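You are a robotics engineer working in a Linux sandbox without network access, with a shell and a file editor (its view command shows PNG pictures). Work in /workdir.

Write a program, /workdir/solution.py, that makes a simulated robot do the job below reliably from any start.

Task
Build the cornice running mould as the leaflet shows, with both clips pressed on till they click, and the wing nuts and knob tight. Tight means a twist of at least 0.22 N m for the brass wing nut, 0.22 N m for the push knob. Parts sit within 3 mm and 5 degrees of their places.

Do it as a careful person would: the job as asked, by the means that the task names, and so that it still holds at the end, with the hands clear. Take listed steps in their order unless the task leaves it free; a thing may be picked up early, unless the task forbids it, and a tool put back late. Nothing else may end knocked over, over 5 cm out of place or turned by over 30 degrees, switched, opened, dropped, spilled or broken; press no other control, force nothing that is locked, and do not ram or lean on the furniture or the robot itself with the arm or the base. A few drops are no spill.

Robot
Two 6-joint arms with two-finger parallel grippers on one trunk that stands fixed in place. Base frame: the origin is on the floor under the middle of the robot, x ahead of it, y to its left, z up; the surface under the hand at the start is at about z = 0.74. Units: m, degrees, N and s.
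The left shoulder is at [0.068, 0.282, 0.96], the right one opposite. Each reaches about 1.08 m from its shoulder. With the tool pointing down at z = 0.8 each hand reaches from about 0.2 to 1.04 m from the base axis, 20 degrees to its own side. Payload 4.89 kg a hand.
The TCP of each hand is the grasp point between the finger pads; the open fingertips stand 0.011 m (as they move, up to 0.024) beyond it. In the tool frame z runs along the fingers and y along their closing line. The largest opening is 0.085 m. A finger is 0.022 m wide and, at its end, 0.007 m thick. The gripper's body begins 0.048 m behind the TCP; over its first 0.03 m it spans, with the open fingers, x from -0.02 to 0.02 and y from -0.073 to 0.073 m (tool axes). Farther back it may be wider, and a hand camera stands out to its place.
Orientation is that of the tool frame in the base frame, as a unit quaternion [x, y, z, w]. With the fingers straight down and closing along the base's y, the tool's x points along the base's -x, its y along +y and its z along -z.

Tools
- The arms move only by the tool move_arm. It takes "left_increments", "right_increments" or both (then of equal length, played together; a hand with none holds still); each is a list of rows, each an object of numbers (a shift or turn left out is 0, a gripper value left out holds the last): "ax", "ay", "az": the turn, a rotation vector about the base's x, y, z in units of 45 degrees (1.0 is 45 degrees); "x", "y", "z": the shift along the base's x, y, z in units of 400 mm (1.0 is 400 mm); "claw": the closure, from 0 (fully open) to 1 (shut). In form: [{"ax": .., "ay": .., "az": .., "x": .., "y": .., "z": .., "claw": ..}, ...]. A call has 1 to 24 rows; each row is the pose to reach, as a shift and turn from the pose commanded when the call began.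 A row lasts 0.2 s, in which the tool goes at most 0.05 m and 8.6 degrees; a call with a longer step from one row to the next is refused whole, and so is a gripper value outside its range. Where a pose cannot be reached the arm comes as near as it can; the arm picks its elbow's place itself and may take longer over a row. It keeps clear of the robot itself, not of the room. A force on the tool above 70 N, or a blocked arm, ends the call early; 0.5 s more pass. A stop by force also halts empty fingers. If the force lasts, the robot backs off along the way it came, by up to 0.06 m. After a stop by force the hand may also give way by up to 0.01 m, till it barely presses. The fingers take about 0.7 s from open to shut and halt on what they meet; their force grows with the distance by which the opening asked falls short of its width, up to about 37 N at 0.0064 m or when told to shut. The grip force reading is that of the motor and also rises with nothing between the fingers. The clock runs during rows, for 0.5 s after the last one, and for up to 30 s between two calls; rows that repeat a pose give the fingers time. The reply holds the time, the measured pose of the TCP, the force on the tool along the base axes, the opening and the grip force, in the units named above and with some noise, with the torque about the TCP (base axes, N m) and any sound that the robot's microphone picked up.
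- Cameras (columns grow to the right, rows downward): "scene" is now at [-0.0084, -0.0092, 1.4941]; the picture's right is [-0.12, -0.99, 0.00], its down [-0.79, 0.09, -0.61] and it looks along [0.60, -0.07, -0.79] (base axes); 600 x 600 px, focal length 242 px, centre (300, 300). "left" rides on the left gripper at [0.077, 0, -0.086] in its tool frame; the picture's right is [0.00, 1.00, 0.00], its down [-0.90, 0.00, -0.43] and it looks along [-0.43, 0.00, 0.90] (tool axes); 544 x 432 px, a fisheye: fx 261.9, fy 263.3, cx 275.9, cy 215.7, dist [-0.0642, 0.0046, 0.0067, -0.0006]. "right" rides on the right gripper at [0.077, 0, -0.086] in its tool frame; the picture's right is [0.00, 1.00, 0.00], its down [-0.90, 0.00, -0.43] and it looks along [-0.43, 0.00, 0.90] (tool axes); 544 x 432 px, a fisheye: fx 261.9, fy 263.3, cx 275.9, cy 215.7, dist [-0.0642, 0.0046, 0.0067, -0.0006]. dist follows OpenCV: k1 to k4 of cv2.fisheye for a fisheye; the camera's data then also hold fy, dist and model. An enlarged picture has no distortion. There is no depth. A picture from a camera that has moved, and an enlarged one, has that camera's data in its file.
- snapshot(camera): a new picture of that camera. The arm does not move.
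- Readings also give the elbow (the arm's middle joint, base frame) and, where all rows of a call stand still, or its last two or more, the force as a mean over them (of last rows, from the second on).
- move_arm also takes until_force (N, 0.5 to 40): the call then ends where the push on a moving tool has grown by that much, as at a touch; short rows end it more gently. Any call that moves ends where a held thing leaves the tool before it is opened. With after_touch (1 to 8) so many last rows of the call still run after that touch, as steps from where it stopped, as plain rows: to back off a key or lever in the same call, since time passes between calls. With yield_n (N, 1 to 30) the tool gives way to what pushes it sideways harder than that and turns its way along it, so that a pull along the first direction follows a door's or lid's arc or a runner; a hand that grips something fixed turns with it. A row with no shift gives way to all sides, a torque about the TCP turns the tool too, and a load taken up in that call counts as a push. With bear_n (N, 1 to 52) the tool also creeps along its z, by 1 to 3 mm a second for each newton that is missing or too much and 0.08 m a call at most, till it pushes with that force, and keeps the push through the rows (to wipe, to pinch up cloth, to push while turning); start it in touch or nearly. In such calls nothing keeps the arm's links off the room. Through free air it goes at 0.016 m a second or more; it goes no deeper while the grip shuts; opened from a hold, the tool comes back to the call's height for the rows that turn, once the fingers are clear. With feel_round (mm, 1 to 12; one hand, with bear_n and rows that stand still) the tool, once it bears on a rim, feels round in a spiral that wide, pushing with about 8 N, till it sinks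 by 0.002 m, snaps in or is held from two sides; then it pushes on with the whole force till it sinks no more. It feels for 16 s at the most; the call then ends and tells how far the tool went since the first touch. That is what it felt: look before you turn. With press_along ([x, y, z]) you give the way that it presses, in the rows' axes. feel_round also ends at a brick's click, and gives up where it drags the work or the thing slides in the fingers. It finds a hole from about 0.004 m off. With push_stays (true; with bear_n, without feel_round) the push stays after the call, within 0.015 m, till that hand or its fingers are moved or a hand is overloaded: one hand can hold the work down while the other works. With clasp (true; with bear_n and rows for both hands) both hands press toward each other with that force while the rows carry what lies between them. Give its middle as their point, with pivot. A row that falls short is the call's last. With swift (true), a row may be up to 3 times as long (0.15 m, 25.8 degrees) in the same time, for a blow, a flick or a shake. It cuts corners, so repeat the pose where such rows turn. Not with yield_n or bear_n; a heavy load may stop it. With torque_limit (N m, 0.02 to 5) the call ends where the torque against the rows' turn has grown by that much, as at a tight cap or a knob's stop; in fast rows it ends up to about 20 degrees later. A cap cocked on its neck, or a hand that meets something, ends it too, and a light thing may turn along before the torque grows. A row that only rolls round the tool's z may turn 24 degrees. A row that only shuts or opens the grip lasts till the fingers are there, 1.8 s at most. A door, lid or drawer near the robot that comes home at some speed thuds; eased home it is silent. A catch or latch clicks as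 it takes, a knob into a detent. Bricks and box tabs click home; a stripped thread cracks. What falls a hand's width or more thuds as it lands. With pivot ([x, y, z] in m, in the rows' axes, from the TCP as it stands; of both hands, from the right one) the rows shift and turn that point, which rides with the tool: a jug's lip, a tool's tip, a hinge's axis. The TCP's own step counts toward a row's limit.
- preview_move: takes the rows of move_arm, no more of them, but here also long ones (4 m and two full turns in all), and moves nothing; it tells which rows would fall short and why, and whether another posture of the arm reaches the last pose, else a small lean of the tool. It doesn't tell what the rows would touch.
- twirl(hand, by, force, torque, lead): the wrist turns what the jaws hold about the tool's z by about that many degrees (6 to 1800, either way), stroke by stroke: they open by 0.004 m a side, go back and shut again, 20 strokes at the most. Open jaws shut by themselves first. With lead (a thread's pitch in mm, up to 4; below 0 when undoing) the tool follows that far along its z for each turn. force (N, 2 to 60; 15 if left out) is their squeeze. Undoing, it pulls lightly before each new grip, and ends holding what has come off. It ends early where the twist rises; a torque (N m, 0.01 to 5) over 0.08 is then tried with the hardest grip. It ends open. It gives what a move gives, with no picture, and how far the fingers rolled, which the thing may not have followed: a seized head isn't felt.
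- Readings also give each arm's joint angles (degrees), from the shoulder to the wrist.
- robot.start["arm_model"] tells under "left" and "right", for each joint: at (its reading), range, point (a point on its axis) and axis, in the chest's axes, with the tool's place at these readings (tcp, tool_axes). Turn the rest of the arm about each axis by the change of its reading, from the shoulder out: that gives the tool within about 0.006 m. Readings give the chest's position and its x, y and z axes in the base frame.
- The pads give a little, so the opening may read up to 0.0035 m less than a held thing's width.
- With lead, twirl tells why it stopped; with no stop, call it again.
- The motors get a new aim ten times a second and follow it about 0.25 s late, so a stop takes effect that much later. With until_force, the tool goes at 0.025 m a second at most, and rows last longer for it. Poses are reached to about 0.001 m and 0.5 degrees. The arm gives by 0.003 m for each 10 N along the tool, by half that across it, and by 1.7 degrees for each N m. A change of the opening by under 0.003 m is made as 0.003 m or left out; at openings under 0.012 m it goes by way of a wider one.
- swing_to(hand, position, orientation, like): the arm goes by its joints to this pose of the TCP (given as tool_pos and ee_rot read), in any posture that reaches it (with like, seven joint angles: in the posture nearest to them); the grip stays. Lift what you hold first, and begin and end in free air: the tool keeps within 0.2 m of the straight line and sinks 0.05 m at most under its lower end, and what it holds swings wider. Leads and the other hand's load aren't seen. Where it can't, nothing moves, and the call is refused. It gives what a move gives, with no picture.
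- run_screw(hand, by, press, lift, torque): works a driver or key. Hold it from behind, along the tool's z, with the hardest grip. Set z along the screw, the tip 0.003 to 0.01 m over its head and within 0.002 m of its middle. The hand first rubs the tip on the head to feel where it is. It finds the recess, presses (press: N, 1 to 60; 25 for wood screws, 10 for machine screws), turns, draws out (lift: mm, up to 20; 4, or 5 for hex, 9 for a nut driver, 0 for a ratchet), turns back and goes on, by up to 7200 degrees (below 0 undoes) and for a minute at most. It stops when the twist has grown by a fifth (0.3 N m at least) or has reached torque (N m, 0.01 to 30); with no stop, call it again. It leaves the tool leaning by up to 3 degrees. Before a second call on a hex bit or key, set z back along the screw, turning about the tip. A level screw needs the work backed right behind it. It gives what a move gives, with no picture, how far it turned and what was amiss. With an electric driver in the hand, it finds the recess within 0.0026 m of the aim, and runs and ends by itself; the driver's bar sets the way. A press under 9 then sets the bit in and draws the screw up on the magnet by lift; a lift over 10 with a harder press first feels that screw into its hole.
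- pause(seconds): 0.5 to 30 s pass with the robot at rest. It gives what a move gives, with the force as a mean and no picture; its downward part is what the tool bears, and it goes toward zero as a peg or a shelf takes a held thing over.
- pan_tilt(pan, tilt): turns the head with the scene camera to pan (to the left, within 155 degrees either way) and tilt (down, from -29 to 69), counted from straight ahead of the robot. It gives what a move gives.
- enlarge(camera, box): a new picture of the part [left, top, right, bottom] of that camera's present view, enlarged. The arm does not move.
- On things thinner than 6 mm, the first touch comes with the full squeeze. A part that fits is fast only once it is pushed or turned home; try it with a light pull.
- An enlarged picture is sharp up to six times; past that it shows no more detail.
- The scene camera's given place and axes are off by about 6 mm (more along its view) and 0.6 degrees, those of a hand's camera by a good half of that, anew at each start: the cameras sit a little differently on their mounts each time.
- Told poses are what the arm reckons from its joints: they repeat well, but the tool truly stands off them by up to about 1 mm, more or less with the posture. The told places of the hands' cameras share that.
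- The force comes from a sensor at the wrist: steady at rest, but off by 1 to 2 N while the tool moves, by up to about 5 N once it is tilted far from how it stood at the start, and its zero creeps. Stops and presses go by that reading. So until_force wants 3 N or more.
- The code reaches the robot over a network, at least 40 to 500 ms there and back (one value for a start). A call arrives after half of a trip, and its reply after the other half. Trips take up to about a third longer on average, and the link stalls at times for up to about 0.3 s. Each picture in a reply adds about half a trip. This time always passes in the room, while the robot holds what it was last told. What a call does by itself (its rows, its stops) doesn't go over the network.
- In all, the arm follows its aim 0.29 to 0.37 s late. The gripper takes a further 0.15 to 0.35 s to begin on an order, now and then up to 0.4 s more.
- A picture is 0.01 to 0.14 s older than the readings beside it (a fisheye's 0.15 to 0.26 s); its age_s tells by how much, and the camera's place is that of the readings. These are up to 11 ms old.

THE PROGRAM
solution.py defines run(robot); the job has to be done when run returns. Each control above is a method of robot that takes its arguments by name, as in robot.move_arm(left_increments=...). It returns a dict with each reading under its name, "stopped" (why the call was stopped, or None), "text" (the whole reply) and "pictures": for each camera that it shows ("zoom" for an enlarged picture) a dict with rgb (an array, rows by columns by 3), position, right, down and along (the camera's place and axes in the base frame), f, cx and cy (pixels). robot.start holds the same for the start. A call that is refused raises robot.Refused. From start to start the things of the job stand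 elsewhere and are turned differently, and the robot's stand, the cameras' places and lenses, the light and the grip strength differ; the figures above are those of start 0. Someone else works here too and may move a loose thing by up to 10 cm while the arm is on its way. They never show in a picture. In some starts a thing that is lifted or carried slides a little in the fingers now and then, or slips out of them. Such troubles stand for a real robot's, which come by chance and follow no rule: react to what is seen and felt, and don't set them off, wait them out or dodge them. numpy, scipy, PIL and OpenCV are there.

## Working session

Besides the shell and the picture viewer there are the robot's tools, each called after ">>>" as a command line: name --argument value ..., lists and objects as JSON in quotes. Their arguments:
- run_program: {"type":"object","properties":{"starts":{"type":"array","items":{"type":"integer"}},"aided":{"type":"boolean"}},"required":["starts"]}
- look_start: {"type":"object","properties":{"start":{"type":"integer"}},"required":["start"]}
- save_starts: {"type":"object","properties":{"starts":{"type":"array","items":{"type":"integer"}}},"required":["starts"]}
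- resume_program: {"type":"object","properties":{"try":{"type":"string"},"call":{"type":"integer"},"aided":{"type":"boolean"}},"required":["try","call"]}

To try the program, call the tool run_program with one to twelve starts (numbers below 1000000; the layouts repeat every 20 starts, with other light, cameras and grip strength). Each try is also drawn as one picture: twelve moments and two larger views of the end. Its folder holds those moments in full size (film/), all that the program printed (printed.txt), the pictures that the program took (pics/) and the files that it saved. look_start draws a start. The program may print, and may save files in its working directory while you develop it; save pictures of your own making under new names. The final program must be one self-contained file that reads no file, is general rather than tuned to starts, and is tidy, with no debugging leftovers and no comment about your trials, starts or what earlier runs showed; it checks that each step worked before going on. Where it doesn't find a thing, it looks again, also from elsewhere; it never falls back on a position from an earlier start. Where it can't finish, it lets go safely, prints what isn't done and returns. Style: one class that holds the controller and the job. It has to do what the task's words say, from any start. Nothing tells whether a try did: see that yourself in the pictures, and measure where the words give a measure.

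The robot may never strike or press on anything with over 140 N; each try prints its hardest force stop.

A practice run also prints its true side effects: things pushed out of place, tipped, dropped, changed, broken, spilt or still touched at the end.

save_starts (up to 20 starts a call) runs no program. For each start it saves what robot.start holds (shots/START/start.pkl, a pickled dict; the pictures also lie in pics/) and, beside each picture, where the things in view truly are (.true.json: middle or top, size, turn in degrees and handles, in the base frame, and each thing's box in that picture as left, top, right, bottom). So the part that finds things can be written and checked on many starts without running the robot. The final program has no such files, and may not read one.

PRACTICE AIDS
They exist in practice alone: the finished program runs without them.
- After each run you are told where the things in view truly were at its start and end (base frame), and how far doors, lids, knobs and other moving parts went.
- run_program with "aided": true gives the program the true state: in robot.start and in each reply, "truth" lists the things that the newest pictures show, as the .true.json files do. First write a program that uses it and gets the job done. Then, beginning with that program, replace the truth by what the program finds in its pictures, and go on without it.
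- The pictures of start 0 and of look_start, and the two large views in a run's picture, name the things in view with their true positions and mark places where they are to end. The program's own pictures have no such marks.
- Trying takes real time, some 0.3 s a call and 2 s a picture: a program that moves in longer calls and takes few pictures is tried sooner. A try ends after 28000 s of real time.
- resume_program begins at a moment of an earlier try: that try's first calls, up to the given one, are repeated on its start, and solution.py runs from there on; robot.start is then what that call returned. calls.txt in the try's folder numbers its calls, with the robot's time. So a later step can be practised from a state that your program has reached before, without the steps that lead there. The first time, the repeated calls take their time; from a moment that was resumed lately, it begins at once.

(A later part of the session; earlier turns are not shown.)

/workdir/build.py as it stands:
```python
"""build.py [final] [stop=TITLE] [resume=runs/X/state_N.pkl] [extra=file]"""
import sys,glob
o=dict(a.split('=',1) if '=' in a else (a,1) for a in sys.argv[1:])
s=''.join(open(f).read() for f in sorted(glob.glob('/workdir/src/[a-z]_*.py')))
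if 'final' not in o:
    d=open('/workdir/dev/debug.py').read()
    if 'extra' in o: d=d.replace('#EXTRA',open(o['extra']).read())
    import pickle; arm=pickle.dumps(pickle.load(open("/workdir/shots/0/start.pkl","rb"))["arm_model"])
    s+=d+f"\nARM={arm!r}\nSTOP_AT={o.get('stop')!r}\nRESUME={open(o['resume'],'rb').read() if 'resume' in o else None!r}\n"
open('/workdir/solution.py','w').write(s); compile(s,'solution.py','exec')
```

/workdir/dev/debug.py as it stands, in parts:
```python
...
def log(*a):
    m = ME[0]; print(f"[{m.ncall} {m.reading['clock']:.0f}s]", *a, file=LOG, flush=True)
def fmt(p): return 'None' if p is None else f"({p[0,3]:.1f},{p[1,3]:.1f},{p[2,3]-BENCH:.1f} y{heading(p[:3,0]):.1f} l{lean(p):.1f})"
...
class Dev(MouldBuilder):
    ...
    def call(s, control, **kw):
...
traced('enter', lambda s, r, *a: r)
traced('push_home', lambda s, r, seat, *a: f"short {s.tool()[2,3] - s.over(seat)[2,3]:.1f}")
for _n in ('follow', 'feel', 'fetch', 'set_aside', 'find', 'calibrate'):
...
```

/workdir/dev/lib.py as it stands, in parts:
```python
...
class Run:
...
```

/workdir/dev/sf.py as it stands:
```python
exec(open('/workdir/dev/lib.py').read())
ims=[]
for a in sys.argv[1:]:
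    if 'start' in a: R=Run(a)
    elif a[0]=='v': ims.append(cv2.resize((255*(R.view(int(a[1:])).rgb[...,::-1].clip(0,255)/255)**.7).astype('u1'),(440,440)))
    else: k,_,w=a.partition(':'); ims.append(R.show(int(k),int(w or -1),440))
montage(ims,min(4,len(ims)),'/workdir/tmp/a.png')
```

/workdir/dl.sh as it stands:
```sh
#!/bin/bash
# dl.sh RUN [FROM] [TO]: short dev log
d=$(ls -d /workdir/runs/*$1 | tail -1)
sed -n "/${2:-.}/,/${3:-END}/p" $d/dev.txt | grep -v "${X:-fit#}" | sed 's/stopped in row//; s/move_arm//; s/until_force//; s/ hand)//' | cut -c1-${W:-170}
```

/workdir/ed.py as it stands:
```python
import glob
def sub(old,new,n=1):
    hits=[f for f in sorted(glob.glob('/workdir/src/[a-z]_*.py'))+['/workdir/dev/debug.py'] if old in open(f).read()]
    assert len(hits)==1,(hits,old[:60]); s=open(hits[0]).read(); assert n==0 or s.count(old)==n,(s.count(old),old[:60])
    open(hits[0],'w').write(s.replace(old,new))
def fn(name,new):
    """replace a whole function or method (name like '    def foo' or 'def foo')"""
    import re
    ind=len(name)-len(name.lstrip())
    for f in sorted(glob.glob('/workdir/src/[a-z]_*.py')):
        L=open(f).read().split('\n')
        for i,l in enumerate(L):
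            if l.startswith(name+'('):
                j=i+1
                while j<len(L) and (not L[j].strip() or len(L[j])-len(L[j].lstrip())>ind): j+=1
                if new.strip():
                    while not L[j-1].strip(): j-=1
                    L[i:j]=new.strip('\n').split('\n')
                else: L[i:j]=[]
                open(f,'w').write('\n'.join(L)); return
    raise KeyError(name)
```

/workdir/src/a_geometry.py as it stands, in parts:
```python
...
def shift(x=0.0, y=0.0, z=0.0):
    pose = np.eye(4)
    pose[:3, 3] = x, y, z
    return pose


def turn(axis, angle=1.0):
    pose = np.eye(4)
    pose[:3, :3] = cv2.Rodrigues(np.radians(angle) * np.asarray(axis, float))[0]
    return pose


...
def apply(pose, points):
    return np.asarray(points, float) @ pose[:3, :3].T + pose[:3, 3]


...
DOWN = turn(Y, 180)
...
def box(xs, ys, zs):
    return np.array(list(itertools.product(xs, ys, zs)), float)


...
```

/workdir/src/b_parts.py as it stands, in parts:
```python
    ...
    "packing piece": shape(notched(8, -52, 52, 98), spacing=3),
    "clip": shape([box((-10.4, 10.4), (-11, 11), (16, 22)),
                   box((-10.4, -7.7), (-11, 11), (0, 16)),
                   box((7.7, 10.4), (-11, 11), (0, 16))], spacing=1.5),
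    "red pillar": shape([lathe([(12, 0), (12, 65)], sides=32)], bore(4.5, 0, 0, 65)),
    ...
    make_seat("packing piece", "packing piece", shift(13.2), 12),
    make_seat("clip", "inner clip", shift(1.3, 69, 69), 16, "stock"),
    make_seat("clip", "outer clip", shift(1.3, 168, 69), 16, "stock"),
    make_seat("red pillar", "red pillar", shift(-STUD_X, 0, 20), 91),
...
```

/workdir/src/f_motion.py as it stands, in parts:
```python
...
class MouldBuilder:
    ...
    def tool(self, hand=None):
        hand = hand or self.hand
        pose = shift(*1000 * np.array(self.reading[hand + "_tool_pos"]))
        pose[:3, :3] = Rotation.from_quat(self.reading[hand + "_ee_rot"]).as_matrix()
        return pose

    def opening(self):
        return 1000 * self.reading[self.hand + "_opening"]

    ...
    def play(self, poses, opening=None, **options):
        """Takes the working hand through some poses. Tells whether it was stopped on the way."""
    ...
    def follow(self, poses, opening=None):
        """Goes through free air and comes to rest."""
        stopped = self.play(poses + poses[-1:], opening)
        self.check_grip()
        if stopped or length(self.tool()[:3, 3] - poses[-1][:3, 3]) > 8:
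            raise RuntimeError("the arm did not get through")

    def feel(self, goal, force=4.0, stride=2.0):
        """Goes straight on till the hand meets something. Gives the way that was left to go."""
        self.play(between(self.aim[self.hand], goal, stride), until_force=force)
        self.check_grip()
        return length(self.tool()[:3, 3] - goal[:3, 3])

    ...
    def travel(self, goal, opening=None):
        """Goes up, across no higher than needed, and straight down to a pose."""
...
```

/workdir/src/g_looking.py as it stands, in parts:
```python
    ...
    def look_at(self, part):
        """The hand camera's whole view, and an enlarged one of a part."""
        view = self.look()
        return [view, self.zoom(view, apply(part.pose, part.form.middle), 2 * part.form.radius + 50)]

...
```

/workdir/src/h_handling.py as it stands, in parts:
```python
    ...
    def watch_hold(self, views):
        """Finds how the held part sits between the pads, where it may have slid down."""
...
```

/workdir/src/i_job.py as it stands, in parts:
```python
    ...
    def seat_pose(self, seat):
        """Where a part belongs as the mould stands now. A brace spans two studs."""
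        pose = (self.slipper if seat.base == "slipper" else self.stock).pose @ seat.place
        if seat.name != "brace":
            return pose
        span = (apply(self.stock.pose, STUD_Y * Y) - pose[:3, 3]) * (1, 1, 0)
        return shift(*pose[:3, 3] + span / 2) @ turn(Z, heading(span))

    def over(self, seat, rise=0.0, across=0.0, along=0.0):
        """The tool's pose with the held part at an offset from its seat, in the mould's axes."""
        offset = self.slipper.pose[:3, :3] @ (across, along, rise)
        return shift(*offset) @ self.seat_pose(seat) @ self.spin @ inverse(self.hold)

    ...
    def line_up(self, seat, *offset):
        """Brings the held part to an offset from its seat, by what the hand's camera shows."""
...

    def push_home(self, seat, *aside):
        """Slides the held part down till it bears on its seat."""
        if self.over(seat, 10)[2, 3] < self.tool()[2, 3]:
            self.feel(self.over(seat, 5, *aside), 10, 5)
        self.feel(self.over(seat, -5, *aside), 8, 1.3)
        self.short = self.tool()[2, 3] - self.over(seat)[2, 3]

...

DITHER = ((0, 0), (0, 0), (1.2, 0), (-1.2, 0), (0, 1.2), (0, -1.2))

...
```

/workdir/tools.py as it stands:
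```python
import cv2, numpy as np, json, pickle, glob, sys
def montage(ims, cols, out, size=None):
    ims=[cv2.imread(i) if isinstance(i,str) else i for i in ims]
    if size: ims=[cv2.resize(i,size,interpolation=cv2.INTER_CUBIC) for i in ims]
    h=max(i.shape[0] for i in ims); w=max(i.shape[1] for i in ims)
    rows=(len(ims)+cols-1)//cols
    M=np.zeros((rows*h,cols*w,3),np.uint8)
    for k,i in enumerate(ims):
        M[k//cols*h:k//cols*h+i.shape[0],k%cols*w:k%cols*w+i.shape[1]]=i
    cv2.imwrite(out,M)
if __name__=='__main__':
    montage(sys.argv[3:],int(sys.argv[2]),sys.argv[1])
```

```bash
cd /workdir && X="fit#\|line_up" W=150 ./dl.sh 015_start4 | head -70
```

```text
[0 393s] STEP inner clip
[2 393s]  plan clip (572.1,168.2,0.0 y-119.0 l0.0) -> left c6.0 w20.8 o43 (572.1,168.2,26.3 y-29.0 l0.0) (434.2,50.2,95.3 y-1.4 l0.0)
[8 398s]  take clip False o42.9
[10 398s]  plan clip (572.7,167.8,0.0 y-30.6 l0.0) -> left c6.5 w20.8 o43 (572.7,167.8,26.3 y59.4 l0.0) (434.2,50.2,95.3 y-1.4 l0.0)
[20 414s]  take clip True o21.3
[31 427s]    {'': 3} (434.5,37.1,110.7 y-2.0 l15.2) F[0.0, 0.6, -0.4] M[-0.01, -0.01, 0.02] o20.8  8 (left: touch 
[36 439s]    {'': 28} (435.0,49.8,100.0 y-1.6 l0.4) F[-1.3, -1.2, 1.0] M[-0.07, -0.12, 0.02] o20.8  15 (left: touch {'heard': 'snap'}
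[39 442s] STEP outer clip
[42 446s]  plan clip (530.3,-223.2,0.0 y-31.1 l0.0) -> right c6.5 w20.8 o43 (530.3,-223.2,26.3 y58.9 l0.0) (533.6,48.2,95.3 y-1.4 l0.0)
[48 453s]  take clip False o43.2
[50 453s]  plan clip (530.6,-223.2,0.0 y-119.5 l0.0) -> right c6.3 w20.8 o43 (530.6,-223.2,26.3 y-29.5 l0.0) (533.6,48.2,95.3 y-1.4 l0.0)
[59 469s] !! take the fingers did not close on the clip
[61 472s] STEP outer clip
[63 472s]  plan clip (530.3,-223.3,0.0 y-120.2 l0.0) -> right c6.3 w20.8 o43 (530.3,-223.3,26.3 y-30.2 l0.0) (533.6,48.2,95.3 y-1.4 l0.0)
[69 477s]  search [('clip', '(505.8,-130.9,0.0 y55.1 l0.0)')]
[69 477s]  take clip False o42.9
[71 477s]  plan clip (505.8,-130.9,0.0 y55.1 l0.0) -> right c6.5 w20.8 o43 (505.8,-130.9,26.3 y-34.9 l0.0) (533.6,48.2,95.3 y-1.4 l0.0)
[81 492s]  take clip True o20.8
[92 506s]    {'': 3} (534.3,36.3,108.6 y-1.1 l15.1) F[1.2, -0.2, 0.8] M[0.0, 0.11, 0.05] o20.8  11 (right: touch 
[97 518s]    {'': 28} (533.7,49.1,97.4 y-1.1 l0.1) F[-1.1, -0.6, 1.6] M[0.05, 0.02, 0.01] o20.8  18 (right: touch {'heard': 'snap'}
[100 521s] STEP red pillar
[102 521s]  plan red pillar (413.1,-242.4,0.0 y-1.1 l0.0) -> right c2.8 w24 o46 (413.1,-242.4,63.1 y28.9 l0.0) (368.6,167.5,83.1 y58.5 l0.0)
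[112 536s]  take red pillar True o23.7
[122 550s]  enter (0, 0)
[124 556s]    {'': 8} (368.9,167.6,82.7 y58.3 l0.3) F[0.6, -0.5, 0.9] M[0.11, 0.05, 0.01] o23.7  8 (right: touch 
[124 556s]  push_home short -0.2
[127 559s] STEP green pillar
[129 559s]  plan green pillar (591.9,36.2,0.0 y1.9 l0.0) -> right c3.1 w24 o46 (591.9,36.2,73.1 y1.9 l0.0) (362.6,-61.8,93.1 y58.3 l0.0)
[140 576s]  take green pillar True o22.4
[150 590s]  enter (0, 0)
[152 597s]    {'': 8} (362.0,-62.1,93.7 y58.2 l0.4) F[0.6, 0.5, 0.7] M[-0.06, 0.05, 0.01] o22.4  8 (right: touch 
[152 597s]  push_home short 0.0
[155 600s] STEP red side's brace
[158 604s]  plan brace (583.0,-93.3,0.0 y78.5 l0.0) -> left c2.6 w24 o46 (583.0,-93.3,25.6 y-101.5 l0.0) (425.0,110.4,110.6 y-45.9 l0.0)
[168 620s]  take brace True o23.9
[178 634s]  enter (0, 0)
[180 636s]    {'': 8} (424.0,109.8,116.4 y-46.2 l0.3) F[-0.2, -0.6, 1.2] M[0.08, 0.0, 0.03] o23.9  4 (left: touch 
[180 636s]  push_home short 5.9
[183 639s] STEP green side's brace
[186 644s]  plan brace (502.0,-307.5,0.0 y-0.0 l0.0) -> right c2.1 w24 o46 (502.0,-307.5,25.6 y-0.0 l0.0) (421.0,-5.7,120.6 y43.9 l0.0)
[196 658s]  take brace True o23.9
[206 672s]  enter (0, 0)
[208 675s]    {'': 8} (421.1,-4.9,121.5 y44.0 l0.1) F[0.9, -0.1, 1.5] M[0.0, 0.11, -0.02] o23.9  8 (right: touch 
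[208 675s]  push_home short 0.5
[211 678s] END cpu 14
```

View /workdir/runs/015_start4/film.png

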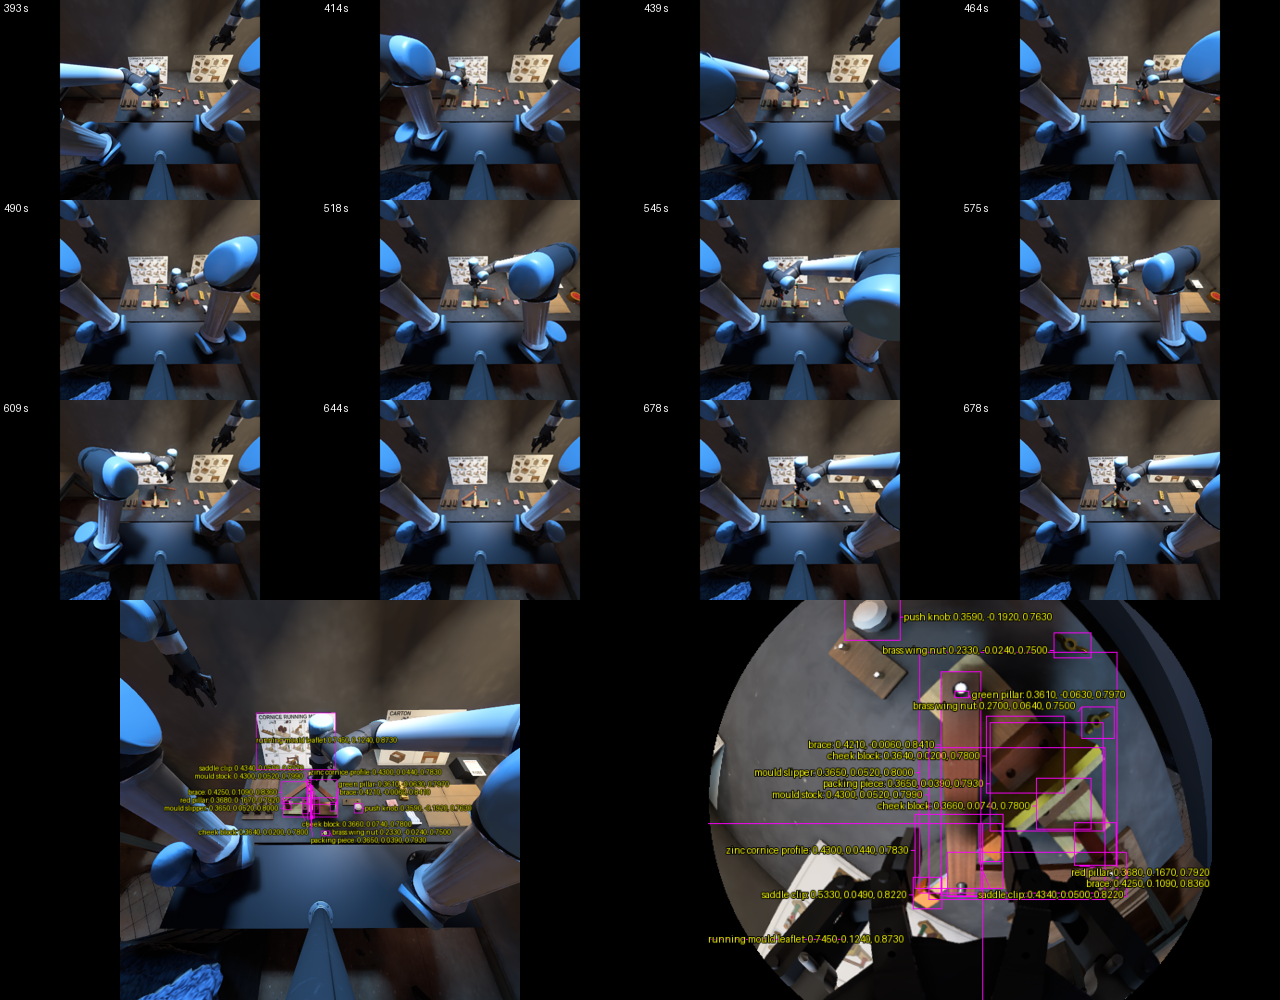

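```bash
cd /workdir && X=zzz W=150 ./dl.sh 015_start4 "STEP red side" "STEP green side" | tail -22; python3 - <<'EOF'
exec(open('/workdir/dev/lib.py').read())
R=Run('015_start4')
print([(i,v[5]) for i,v in enumerate(R.V) if v[5]>168])
EOF
```

```text
[158 604s]  plan brace (583.0,-93.3,0.0 y78.5 l0.0) -> left c2.6 w24 o46 (583.0,-93.3,25.6 y-101.5 l0.0) (425.0,110.4,110.6 y-45.9 l0.0)
[164 611s]    fit#79 measure brace s0.88/0.84 n682 d[-0.5 -0.3 -1.6] r[-0.8  0.3 -0.3]
[164 611s]    fit#80 measure brace s0.88/0.84 n682 d[ 0. -0. -0.] r[-0. -0. -0.]
[164 611s]    fit#81 measure brace s0.84/0.79 n682 d[-0.2 -0.1  0. ] r[ 0.  -0.   0.1]
[168 620s]  take brace True o23.9
[172 624s]    fit#82 confirm slipper s0.89/0.87 n292 d[-0.5 -0.7  0. ] r[ 0.   0.  -0.1]
[172 624s]    fit#83 confirm stock s0.87/0.83 n198 d[-0.2 -0.6  0. ] r[0.  0.  0.3]
[172 624s]    fit#84 watch_hold brace s0.85/0.84 n178 d[-0.4  0.4  0. ] r[-0.  -0.   0.1]
[172 624s]    fit#85 watch_hold brace s0.85/0.84 n184 d[-0.   0.1  0.2] r[-0.   0.1 -0.1]
[173 626s]  line_up (59,) err [-0.2 -0.4  0.4]
[176 628s]    fit#86 confirm slipper s0.89/0.88 n294 d[ 0.1 -0.   0. ] r[ 0.  0. -0.]
[176 628s]    fit#87 confirm stock s0.89/0.88 n186 d[0.1 0.  0. ] r[ 0.  0. -0.]
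[176 628s]    fit#88 watch_hold brace s0.87/0.87 n182 d[-0.2 -0.1  0. ] r[ 0.  -0.  -0.1]
[176 628s]    fit#89 watch_hold brace s0.89/0.88 n182 d[ 0.  -0.   0.1] r[ 0.   0.1 -0. ]
[177 630s]  line_up (38, 0, 0) err [-0.1  0.2 -0. ]
[178 634s]  enter (0, 0)
[180 636s]    {'': 8} (424.0,109.8,116.4 y-46.2 l0.3) F[-0.2, -0.6, 1.2] M[0.08, 0.0, 0.03] o23.9  4 (left: touch 
[180 636s]  push_home short 5.9
[183 639s]    fit#90 confirm slipper s0.82/0.82 n176 d[-0.4 -0.1  0. ] r[0.  0.  0.1]
[183 639s]    fit#91 confirm stock s0.83/0.83 n165 d[ 0.2 -0.1  0. ] r[ 0.   0.  -0.1]
[183 639s]    fit#92 confirm brace s0.73/0.73 n157 d[0.4 0.1 0. ] r[ 0.   0.  -0.1]
[183 639s] STEP green side's brace
[(56, 171), (57, 172), (58, 175), (59, 176), (60, 183), (61, 188), (62, 189), (63, 191), (64, 192), (65, 199), (66, 200), (67, 203), (68, 204), (69, 211)]
```

```bash
cd /workdir && python3 dev/sf.py 015_start4 v59 92 v65 v69; ls runs/015_start4/state*; sed -n '412,422p' runs/015_start4/calls.txt
```

```text
runs/015_start4/state_0.pkl
runs/015_start4/state_100.pkl
runs/015_start4/state_127.pkl
runs/015_start4/state_155.pkl
runs/015_start4/state_183.pkl
runs/015_start4/state_211.pkl
runs/015_start4/state_39.pkl
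runs/015_start4/state_61.pkl
412 628.0 s move_arm
413 628.1 s snapshot
414 628.3 s enlarge
415 629.9 s move_arm
416 633.5 s move_arm
417 634.9 s move_arm
418 636.3 s move_arm
419 637.9 s move_arm
420 639.4 s move_arm
421 639.5 s snapshot
422 643.6 s move_arm
```

View /workdir/tmp/a.png

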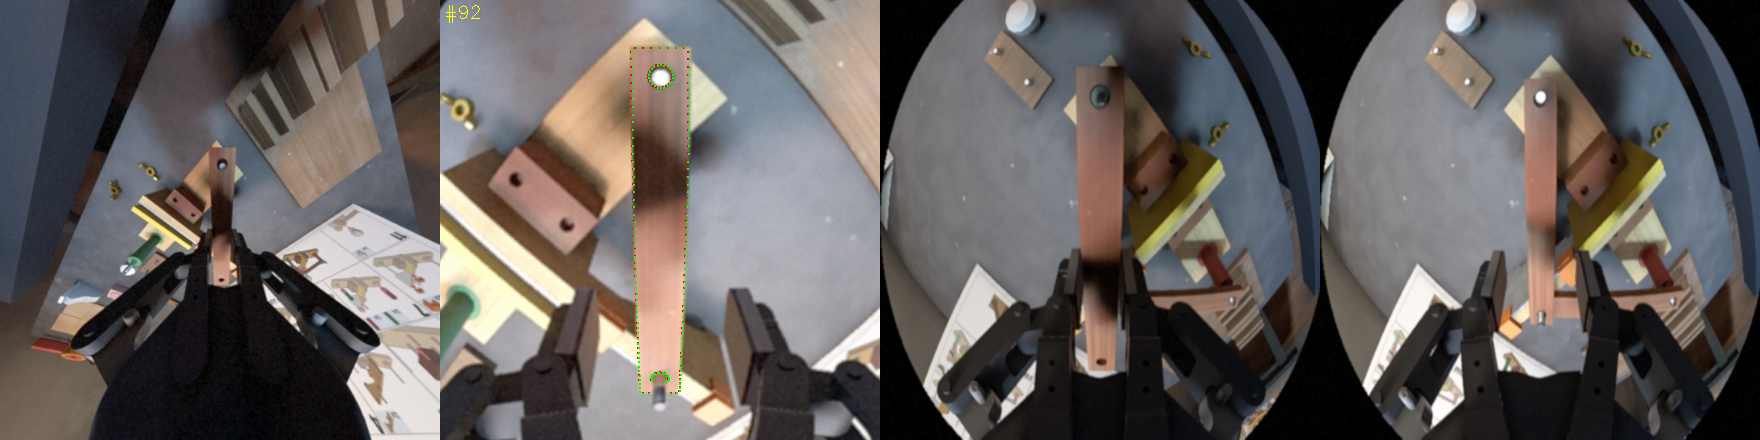

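```bash
cd /workdir && python3 - <<'EOF'
from ed import *
fn("    def push_home", '''
    def push_home(self, seat, across=0.0, along=0.0):
        """Slides the held part down till it bears on its seat, wiggling it where it catches."""
        for radius in 1.2, 1.8, 2.4, 2.4, 0:
            if self.rise_over(seat) > 10:
                self.feel(self.over(seat, 5, across, along), 6, 4)
            self.feel(self.over(seat, -5, across, along), 8, 1.3)
            if self.rise_over(seat) > SEATED:
                self.watch_hold(self.look_at(self.held))
            rise = self.rise_over(seat)
            if rise < SEATED:
                return
            pressed = shift(z=-2) @ self.aim[self.hand]
            self.follow([shift(*radius * turn(Z, angle)[:3, 0]) @ pressed
                         for angle in range(0, 720, 45)] + [shift(z=2) @ pressed])
        raise RuntimeError(f"the {seat.title} did not go home")

    def rise_over(self, seat):
        """How far the held part's middle stands above its place."""
        middle = self.held.form.middle
        return apply(self.held.pose, middle)[2] - apply(self.seat_pose(seat), middle)[2]
''')
sub('DITHER = ((0, 0)', 'SEATED = 1.6\nDITHER = ((0, 0)')
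sub('shift(1.3, 69, 69), 16','shift(1.3, 69, 71), 14'); sub('shift(1.3, 168, 69), 16','shift(1.3, 168, 71), 14')
sub('''box((-10.4, 10.4), (-11, 11), (16, 22)),
                   box((-10.4, -7.7), (-11, 11), (0, 16)),
                   box((7.7, 10.4), (-11, 11), (0, 16))''','''box((-10.4, 10.4), (-11, 11), (15, 22)),
                   box((-10.4, -7.9), (-11, 11), (0, 15)),
                   box((7.9, 10.4), (-11, 11), (0, 15))''')
sub('''f"short {s.tool()[2,3] - s.over(seat)[2,3]:.1f}"''','''f"short {s.rise_over(seat):.1f}"''')
EOF
cat > tmp/x0.py <<'EOF'
def tell(s, tag):
    h = s.hand; r = s.reading
    log('   >>', tag, fmt(s.tool() @ DOWN), 'aim', fmt(s.aim[h] @ DOWN), 'F', r[h + '_wrist_force'], 'M', r[h + '_moment'], f'o{s.opening():.1f}')
def text(s):
    t = s.reading['text']; log('   TEXT', ' | '.join(l for l in t.split('\n') if not l.startswith(('left_', 'right_', 'chest', 'head', 'clock')))[:500])
EOF
cp tmp/x0.py tmp/x1.py; cat >> tmp/x1.py <<'EOF'
def screw_on(s, seat):
    s.travel(s.over(seat, seat.rise + 25)); s.line_up(seat, seat.rise + 25); s.line_up(seat, seat.rise + 4)
    s.feel(s.over(seat, 0), 4, 1.3); log('  rise', round(s.rise_over(seat), 1)); s.look_at(s.held); text(s)
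    if seat.name == 'knob':
        for _ in range(3):
            s.call('twirl', hand=s.hand, by=720, force=30, torque=0.32, lead=2); text(s); log('  rise', round(s.rise_over(seat), 1))
        s.aim[s.hand] = s.tool(); return
    part, s.held = s.held, None
    for k in range(14):
        start = s.aim[s.hand]
        stopped = s.play([start @ turn(Z, a) for a in range(10, 181, 10)], 0, bear_n=4, torque_limit=0.3)
        if stopped: text(s); s.call('pause', seconds=.5); s.aim[s.hand] = s.tool(); break
        s.play([s.aim[s.hand]], 54); s.aim[s.hand][2, 3] = s.tool()[2, 3]
        up = shift(z=1.6) @ s.aim[s.hand]
        s.play([up @ turn(Z, -a) for a in list(range(20, 181, 20)) + [180]]); s.play([s.aim[s.hand]], 0)
    s.held = part
Dev.screw_on = screw_on
EOF
python3 build.py resume=runs/015_start4/state_155.pkl extra=tmp/x1.py
```

```text
(no output)
```

>>> resume_program --try "015_start4" --call 393

```text
start 4: the program ran to its end; ended at 1093 s after 252 calls; force stops 0; side effects: none; picture: runs/016_start4/film.png
truly, at the start (base frame, m): mould slipper middle [0.365, 0.053, 0.8], turned -92.0 degrees; cheek block middle [0.249, -0.12, 0.76], turned -90.0 degrees; cheek block middle [0.293, -0.264, 0.76], turned 79.0 degrees; mould stock middle [0.435, 0.26, 0.811], turned -90.0 degrees; zinc cornice profile middle [0.435, 0.32, 0.794], turned -90.0 degrees; packing piece middle [0.37, 0.38, 0.805], turned -90.0 degrees; red pillar middle [0.413, -0.242, 0.772], turned -149.0 degrees; brace middle [0.474, -0.094, 0.745], turned -89.0 degrees; green pillar middle [0.592, 0.037, 0.777], turned 128.0 degrees; brace middle [0.582, -0.094, 0.745], turned -102.0 degrees; saddle clip middle [0.528, 0.109, 0.751], turned 82.0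 degrees; saddle clip middle [0.529, 0.036, 0.751], turned -116.0 degrees; brass wing nut middle [0.27, 0.064, 0.75], turned 178.0 degrees; brass wing nut middle [0.233, -0.024, 0.75], turned 116.0 degrees; push knob middle [0.359, -0.192, 0.763], turned 113.0 degrees; running mould leaflet middle [0.745, 0.124, 0.873], turned -89.0 degrees
truly, at the end (base frame, m): mould slipper middle [0.364, 0.055, 0.8], turned -92.0 degrees; cheek block middle [0.365, 0.077, 0.78], turned -92.0 degrees; cheek block middle [0.363, 0.022, 0.78], turned -92.0 degrees; mould stock middle [0.429, 0.052, 0.799], turned -92.0 degrees; zinc cornice profile middle [0.429, 0.045, 0.782], turned -92.0 degrees; packing piece middle [0.364, 0.041, 0.793], turned -92.0 degrees; red pillar middle [0.367, 0.133, 0.771], turned -6.0 degrees; brace middle [0.419, -0.005, 0.833], turned -137.0 degrees; green pillar middle [0.592, 0.037, 0.777], turned 128.0 degrees; brace middle [0.424, 0.11, 0.821], turned -48.0 degrees; saddle clip middle [0.433, 0.051, 0.822], turned 87.0 degrees; saddle clip middle [0.531, 0.047, 0.822], turned -92.0 degrees; brass wing nut middle [0.369, 0.17, 0.845], turned 148.0 degrees; brass wing nut middle [0.359, -0.06, 0.855], turned 151.0 degrees; push knob middle [0.528, 0.106, 0.765], turned 98.0 degrees; running mould leaflet middle [0.745, 0.124, 0.873], turned -89.0 degrees
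Setback: the arm did not get through.
```

```bash
cd /workdir && X="fit#\|line_up\|plan" W=190 ./dl.sh 016_start4 | sed "s/{'bear_n': 4, 'torque_limit': 0.3}//" | head -75; sed -n '391,396p' runs/016_start4/calls.txt;  sed -n '391,396p' runs/015_start4/calls.txt
```

```text
[0 597s] STEP red side's brace
[1 601s] !! follow the arm did not get through (641.4,-451.8,493.5 y0.3 l0.4)  1.376]
right joints allow a turn about the tool's z of: [190.0, -150.0]
chest position: [0.0, 0.0, 0.9599]
chest axes: [[1.0, 0.0, 0.0], [0.0, 1.0, 0.0], [0.0, 0.0, 1.0]]
head pan, tilt: [-0.1, 59.9]
[3 604s] STEP red side's brace
[16 622s]  take brace True o23.9
[26 636s]  enter (0, 0)
[28 640s]  push_home short -3.6
[31 644s] STEP green side's brace
[44 662s]  take brace True o23.9
[54 676s]  enter (0, 0)
[55 677s]    {'': 6} (421.7,-4.5,131.0 y44.0 l0.1) F[0.3, 0.2, 0.4] M[0.06, 0.01, 0.02] o23.9  2 (right: touch 
[56 679s]    {'': 8} (421.4,-4.4,130.3 y44.2 l0.2) F[0.1, -0.5, -0.3] M[0.05, 0.08, 0.0] o23.9  5 (right: touch 
[60 686s]    {'': 8} (421.4,-5.1,122.5 y44.0 l0.4) F[0.3, 0.0, 0.0] M[0.02, 0.03, 0.01] o23.9  11 (right: touch 
[64 693s]  push_home short -3.9
[67 696s] STEP red side's wing nut
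[80 716s]  take wing nut True o16.1
[90 729s]    {'': 4} (368.5,168.2,128.1 y-31.5 l0.2) F[-0.7, 0.0, 0.1] M[-0.01, -0.03, 0.02] o16.1  12 (left: touch 
[90 729s]   rise 7.7
[92 729s]    TEXT left joints allow a turn about the tool's z of: [160.0, -180.0] |  12 (left: the force on the tool changed by as much as was asked; the commanded pose now lies on the row's
[93 734s]     (368.2,168.5,127.6 y164.8 l0.3) F[-1.2, 3.9, 6.8] M[0.03, 0.04, 0.05] o16.1  {'left hand out of reach, approached as far as the arm can': 'row
[97 745s]     (368.7,168.5,127.2 y164.9 l0.2) F[2.0, 2.9, 2.6] M[0.1, -0.06, 0.05] o16.1  
[101 755s]     (368.3,168.7,126.5 y165.1 l0.3) F[-0.6, 3.9, 3.4] M[0.02, 0.02, 0.06] o16.1  
[105 766s]     (368.9,168.3,126.2 y164.9 l0.3) F[2.0, 4.0, 2.8] M[-0.1, -0.05, 0.05] o16.1  
[109 777s]     (368.7,168.3,125.9 y164.8 l0.3) F[2.8, 3.6, 2.8] M[-0.03, 0.03, 0.04] o16.1  
[113 788s]     (368.3,168.3,125.4 y164.7 l0.5) F[-0.8, 0.4, 2.4] M[-0.14, -0.02, 0.05] o16.1  
[117 798s]     (368.9,168.4,125.2 y164.8 l0.6) F[1.9, 0.3, 5.0] M[-0.08, 0.05, 0.04] o16.1  
[121 809s]     (368.5,168.7,124.7 y164.8 l0.3) F[-1.0, 1.4, 6.1] M[-0.08, 0.05, 0.04] o16.1  
[125 820s]     (369.0,168.7,124.0 y164.7 l0.3) F[1.6, -0.1, 4.6] M[0.05, -0.15, 0.04] o16.1  
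[129 830s]     (368.7,168.4,123.7 y164.8 l0.7) F[1.1, 3.5, 3.1] M[-0.09, -0.13, 0.03] o16.1  
[133 841s]     (368.3,168.9,123.1 y164.9 l0.6) F[-2.1, 0.8, 6.4] M[0.02, -0.08, 0.05] o15.6  
[137 852s]     (368.9,168.7,122.1 y164.7 l0.7) F[-1.6, 3.4, 6.1] M[0.09, -0.07, 0.04] o14.8  
[141 860s]     (369.1,169.0,122.1 y-57.2 l0.7) F[1.4, -0.2, 0.3] M[0.06, 0.0, 0.03] o14.8  5 (left: the torque grew by the amount asked; the commanded pose 
[141 860s]    TEXT left joints allow a turn about the tool's z of: [130.0, -210.0] |  5 (left: the torque grew by the amount asked; the commanded pose is now the measured one
[142 861s]   pause {'seconds': 0.5} (369.0,168.9,122.1 y-57.1 l0.7) F[1.3, -0.1, 0.3] M[0.05, -0.11, 0.05] o14.8  
[145 864s] STEP green side's wing nut
[158 884s]  take wing nut True o42.1
[168 896s]    {'': 4} (359.3,-59.9,141.2 y59.6 l0.4) F[0.2, 0.0, 1.2] M[0.01, -0.03, 0.0] o42.1  11 (right: touch 
[168 896s]   rise 8.1
[170 896s]    TEXT right joints allow a turn about the tool's z of: [200.0, -150.0] |  11 (right: the force on the tool changed by as much as was asked; the commanded pose now lies on the ro
[171 901s]     (358.8,-60.8,140.4 y-120.5 l0.3) F[-2.4, -4.7, 4.3] M[0.13, 0.33, 0.04] o42.1  
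[175 912s]     (359.2,-60.6,140.9 y-120.3 l0.1) F[-0.8, -4.0, 5.6] M[-0.03, 0.08, 0.03] o42.1  
[179 924s]     (359.2,-60.3,140.7 y-120.4 l0.1) F[-0.1, -0.9, 5.3] M[-0.01, 0.19, 0.03] o42.1  
[183 935s]     (359.4,-59.5,140.3 y-120.5 l0.2) F[-0.5, -0.3, 3.0] M[0.02, -0.02, 0.03] o42.1  
[187 946s]     (359.0,-60.1,140.2 y-120.4 l0.2) F[-0.6, -0.4, 2.8] M[-0.03, 0.02, 0.04] o42.1  
[191 956s]     (359.2,-59.7,140.1 y-120.5 l0.0) F[-0.1, -0.5, 2.7] M[0.02, 0.03, 0.04] o42.1  
[195 967s]     (359.0,-60.2,139.0 y-120.6 l0.2) F[-0.4, 0.2, 3.0] M[-0.06, 0.05, 0.02] o42.1  
[199 978s]     (359.5,-59.7,138.5 y-120.5 l0.1) F[-0.1, -0.7, 3.0] M[0.07, 0.07, 0.04] o42.1  
[203 988s]     (359.3,-59.8,137.9 y-120.5 l0.0) F[-0.3, -0.9, 5.6] M[0.0, 0.12, 0.05] o42.1  
[207 999s]     (359.3,-60.2,137.4 y-120.4 l0.3) F[0.2, -0.7, 5.4] M[-0.02, 0.14, 0.03] o42.1  
[211 1010s]     (359.5,-59.8,136.7 y-120.4 l0.1) F[-1.1, -1.2, 5.8] M[-0.03, 0.05, 0.05] o42.1  
[215 1021s]     (359.4,-59.9,136.0 y-118.8 l0.1) F[-0.1, 0.5, 0.6] M[-0.01, 0.06, -0.28] o42.1  18 (right: the torque grew by the amount asked; the commande
[215 1021s]    TEXT right joints allow a turn about the tool's z of: [20.0, -320.0] |  18 (right: the torque grew by the amount asked; the commanded pose is now the measured one
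[216 1022s]   pause {'seconds': 0.5} (359.5,-59.9,136.0 y-118.6 l0.2) F[0.5, 0.3, 0.0] M[0.0, 0.13, -0.26] o42.1  
[219 1026s] STEP knob
[232 1044s]  take knob True o38.0
[242 1056s]    {'': 4} (478.1,51.3,165.0 y42.6 l0.4) F[1.0, 0.6, 0.4] M[-0.07, 0.02, 0.02] o38.0  5 (right: touch 
[242 1056s]   rise 13.6
[244 1056s]    TEXT right joints allow a turn about the tool's z of: [180.0, -160.0] |  5 (right: the force on the tool changed by as much as was asked; the commanded pose now lies on the ro
[245 1079s]   twirl {'hand': 'right', 'by': 720, 'force': 30, 'torque': 0.32, 'lead': 2} (478.9,50.9,162.3 y62.5 l0.6) F[-0.1, -0.1, 0.8] M[0.01, 0.0, 0.01] o0.0 the grip shut on nothing {'h
[245 1079s]    TEXT heard: thud | fingers rolled: 160.0 | strokes: 2 | stopped: the grip shut on nothing
[245 1079s]   rise 10.9
[246 1081s]   twirl {'hand': 'right', 'by': 720, 'force': 30, 'torque': 0.32, 'lead': 2} (478.9,50.9,162.3 y62.5 l0.6) F[0.4, 0.2, 0.6] M[-0.03, 0.07, 0.01] o0.0 the jaws are shut, and hold 
[246 1081s]    TEXT fingers rolled: 0.0 | strokes: 0 | stopped: the jaws are shut, and hold nothing
[246 1081s]   rise 10.9
[247 1084s]   twirl {'hand': 'right', 'by': 720, 'force': 30, 'torque': 0.32, 'lead': 2} (478.9,50.9,162.3 y62.5 l0.6) F[0.4, 0.1, 0.4] M[-0.02, 0.07, 0.01] o0.0 the jaws are shut, and hold 
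[247 1084s]    TEXT fingers rolled: 0.0 | strokes: 0 | stopped: the jaws are shut, and hold nothing
[247 1084s]   rise 10.9
[252 1093s] END cpu 9
391 595.0 s move_arm
392 596.6 s move_arm
393 596.7 s snapshot
394 601.1 s move_arm
395 602.5 s move_arm
396 604.2 s move_arm
391 598.1 s move_arm
392 599.7 s move_arm
393 599.8 s snapshot
394 604.2 s move_arm
395 604.4 s preview_move
396 604.5 s preview_move
```

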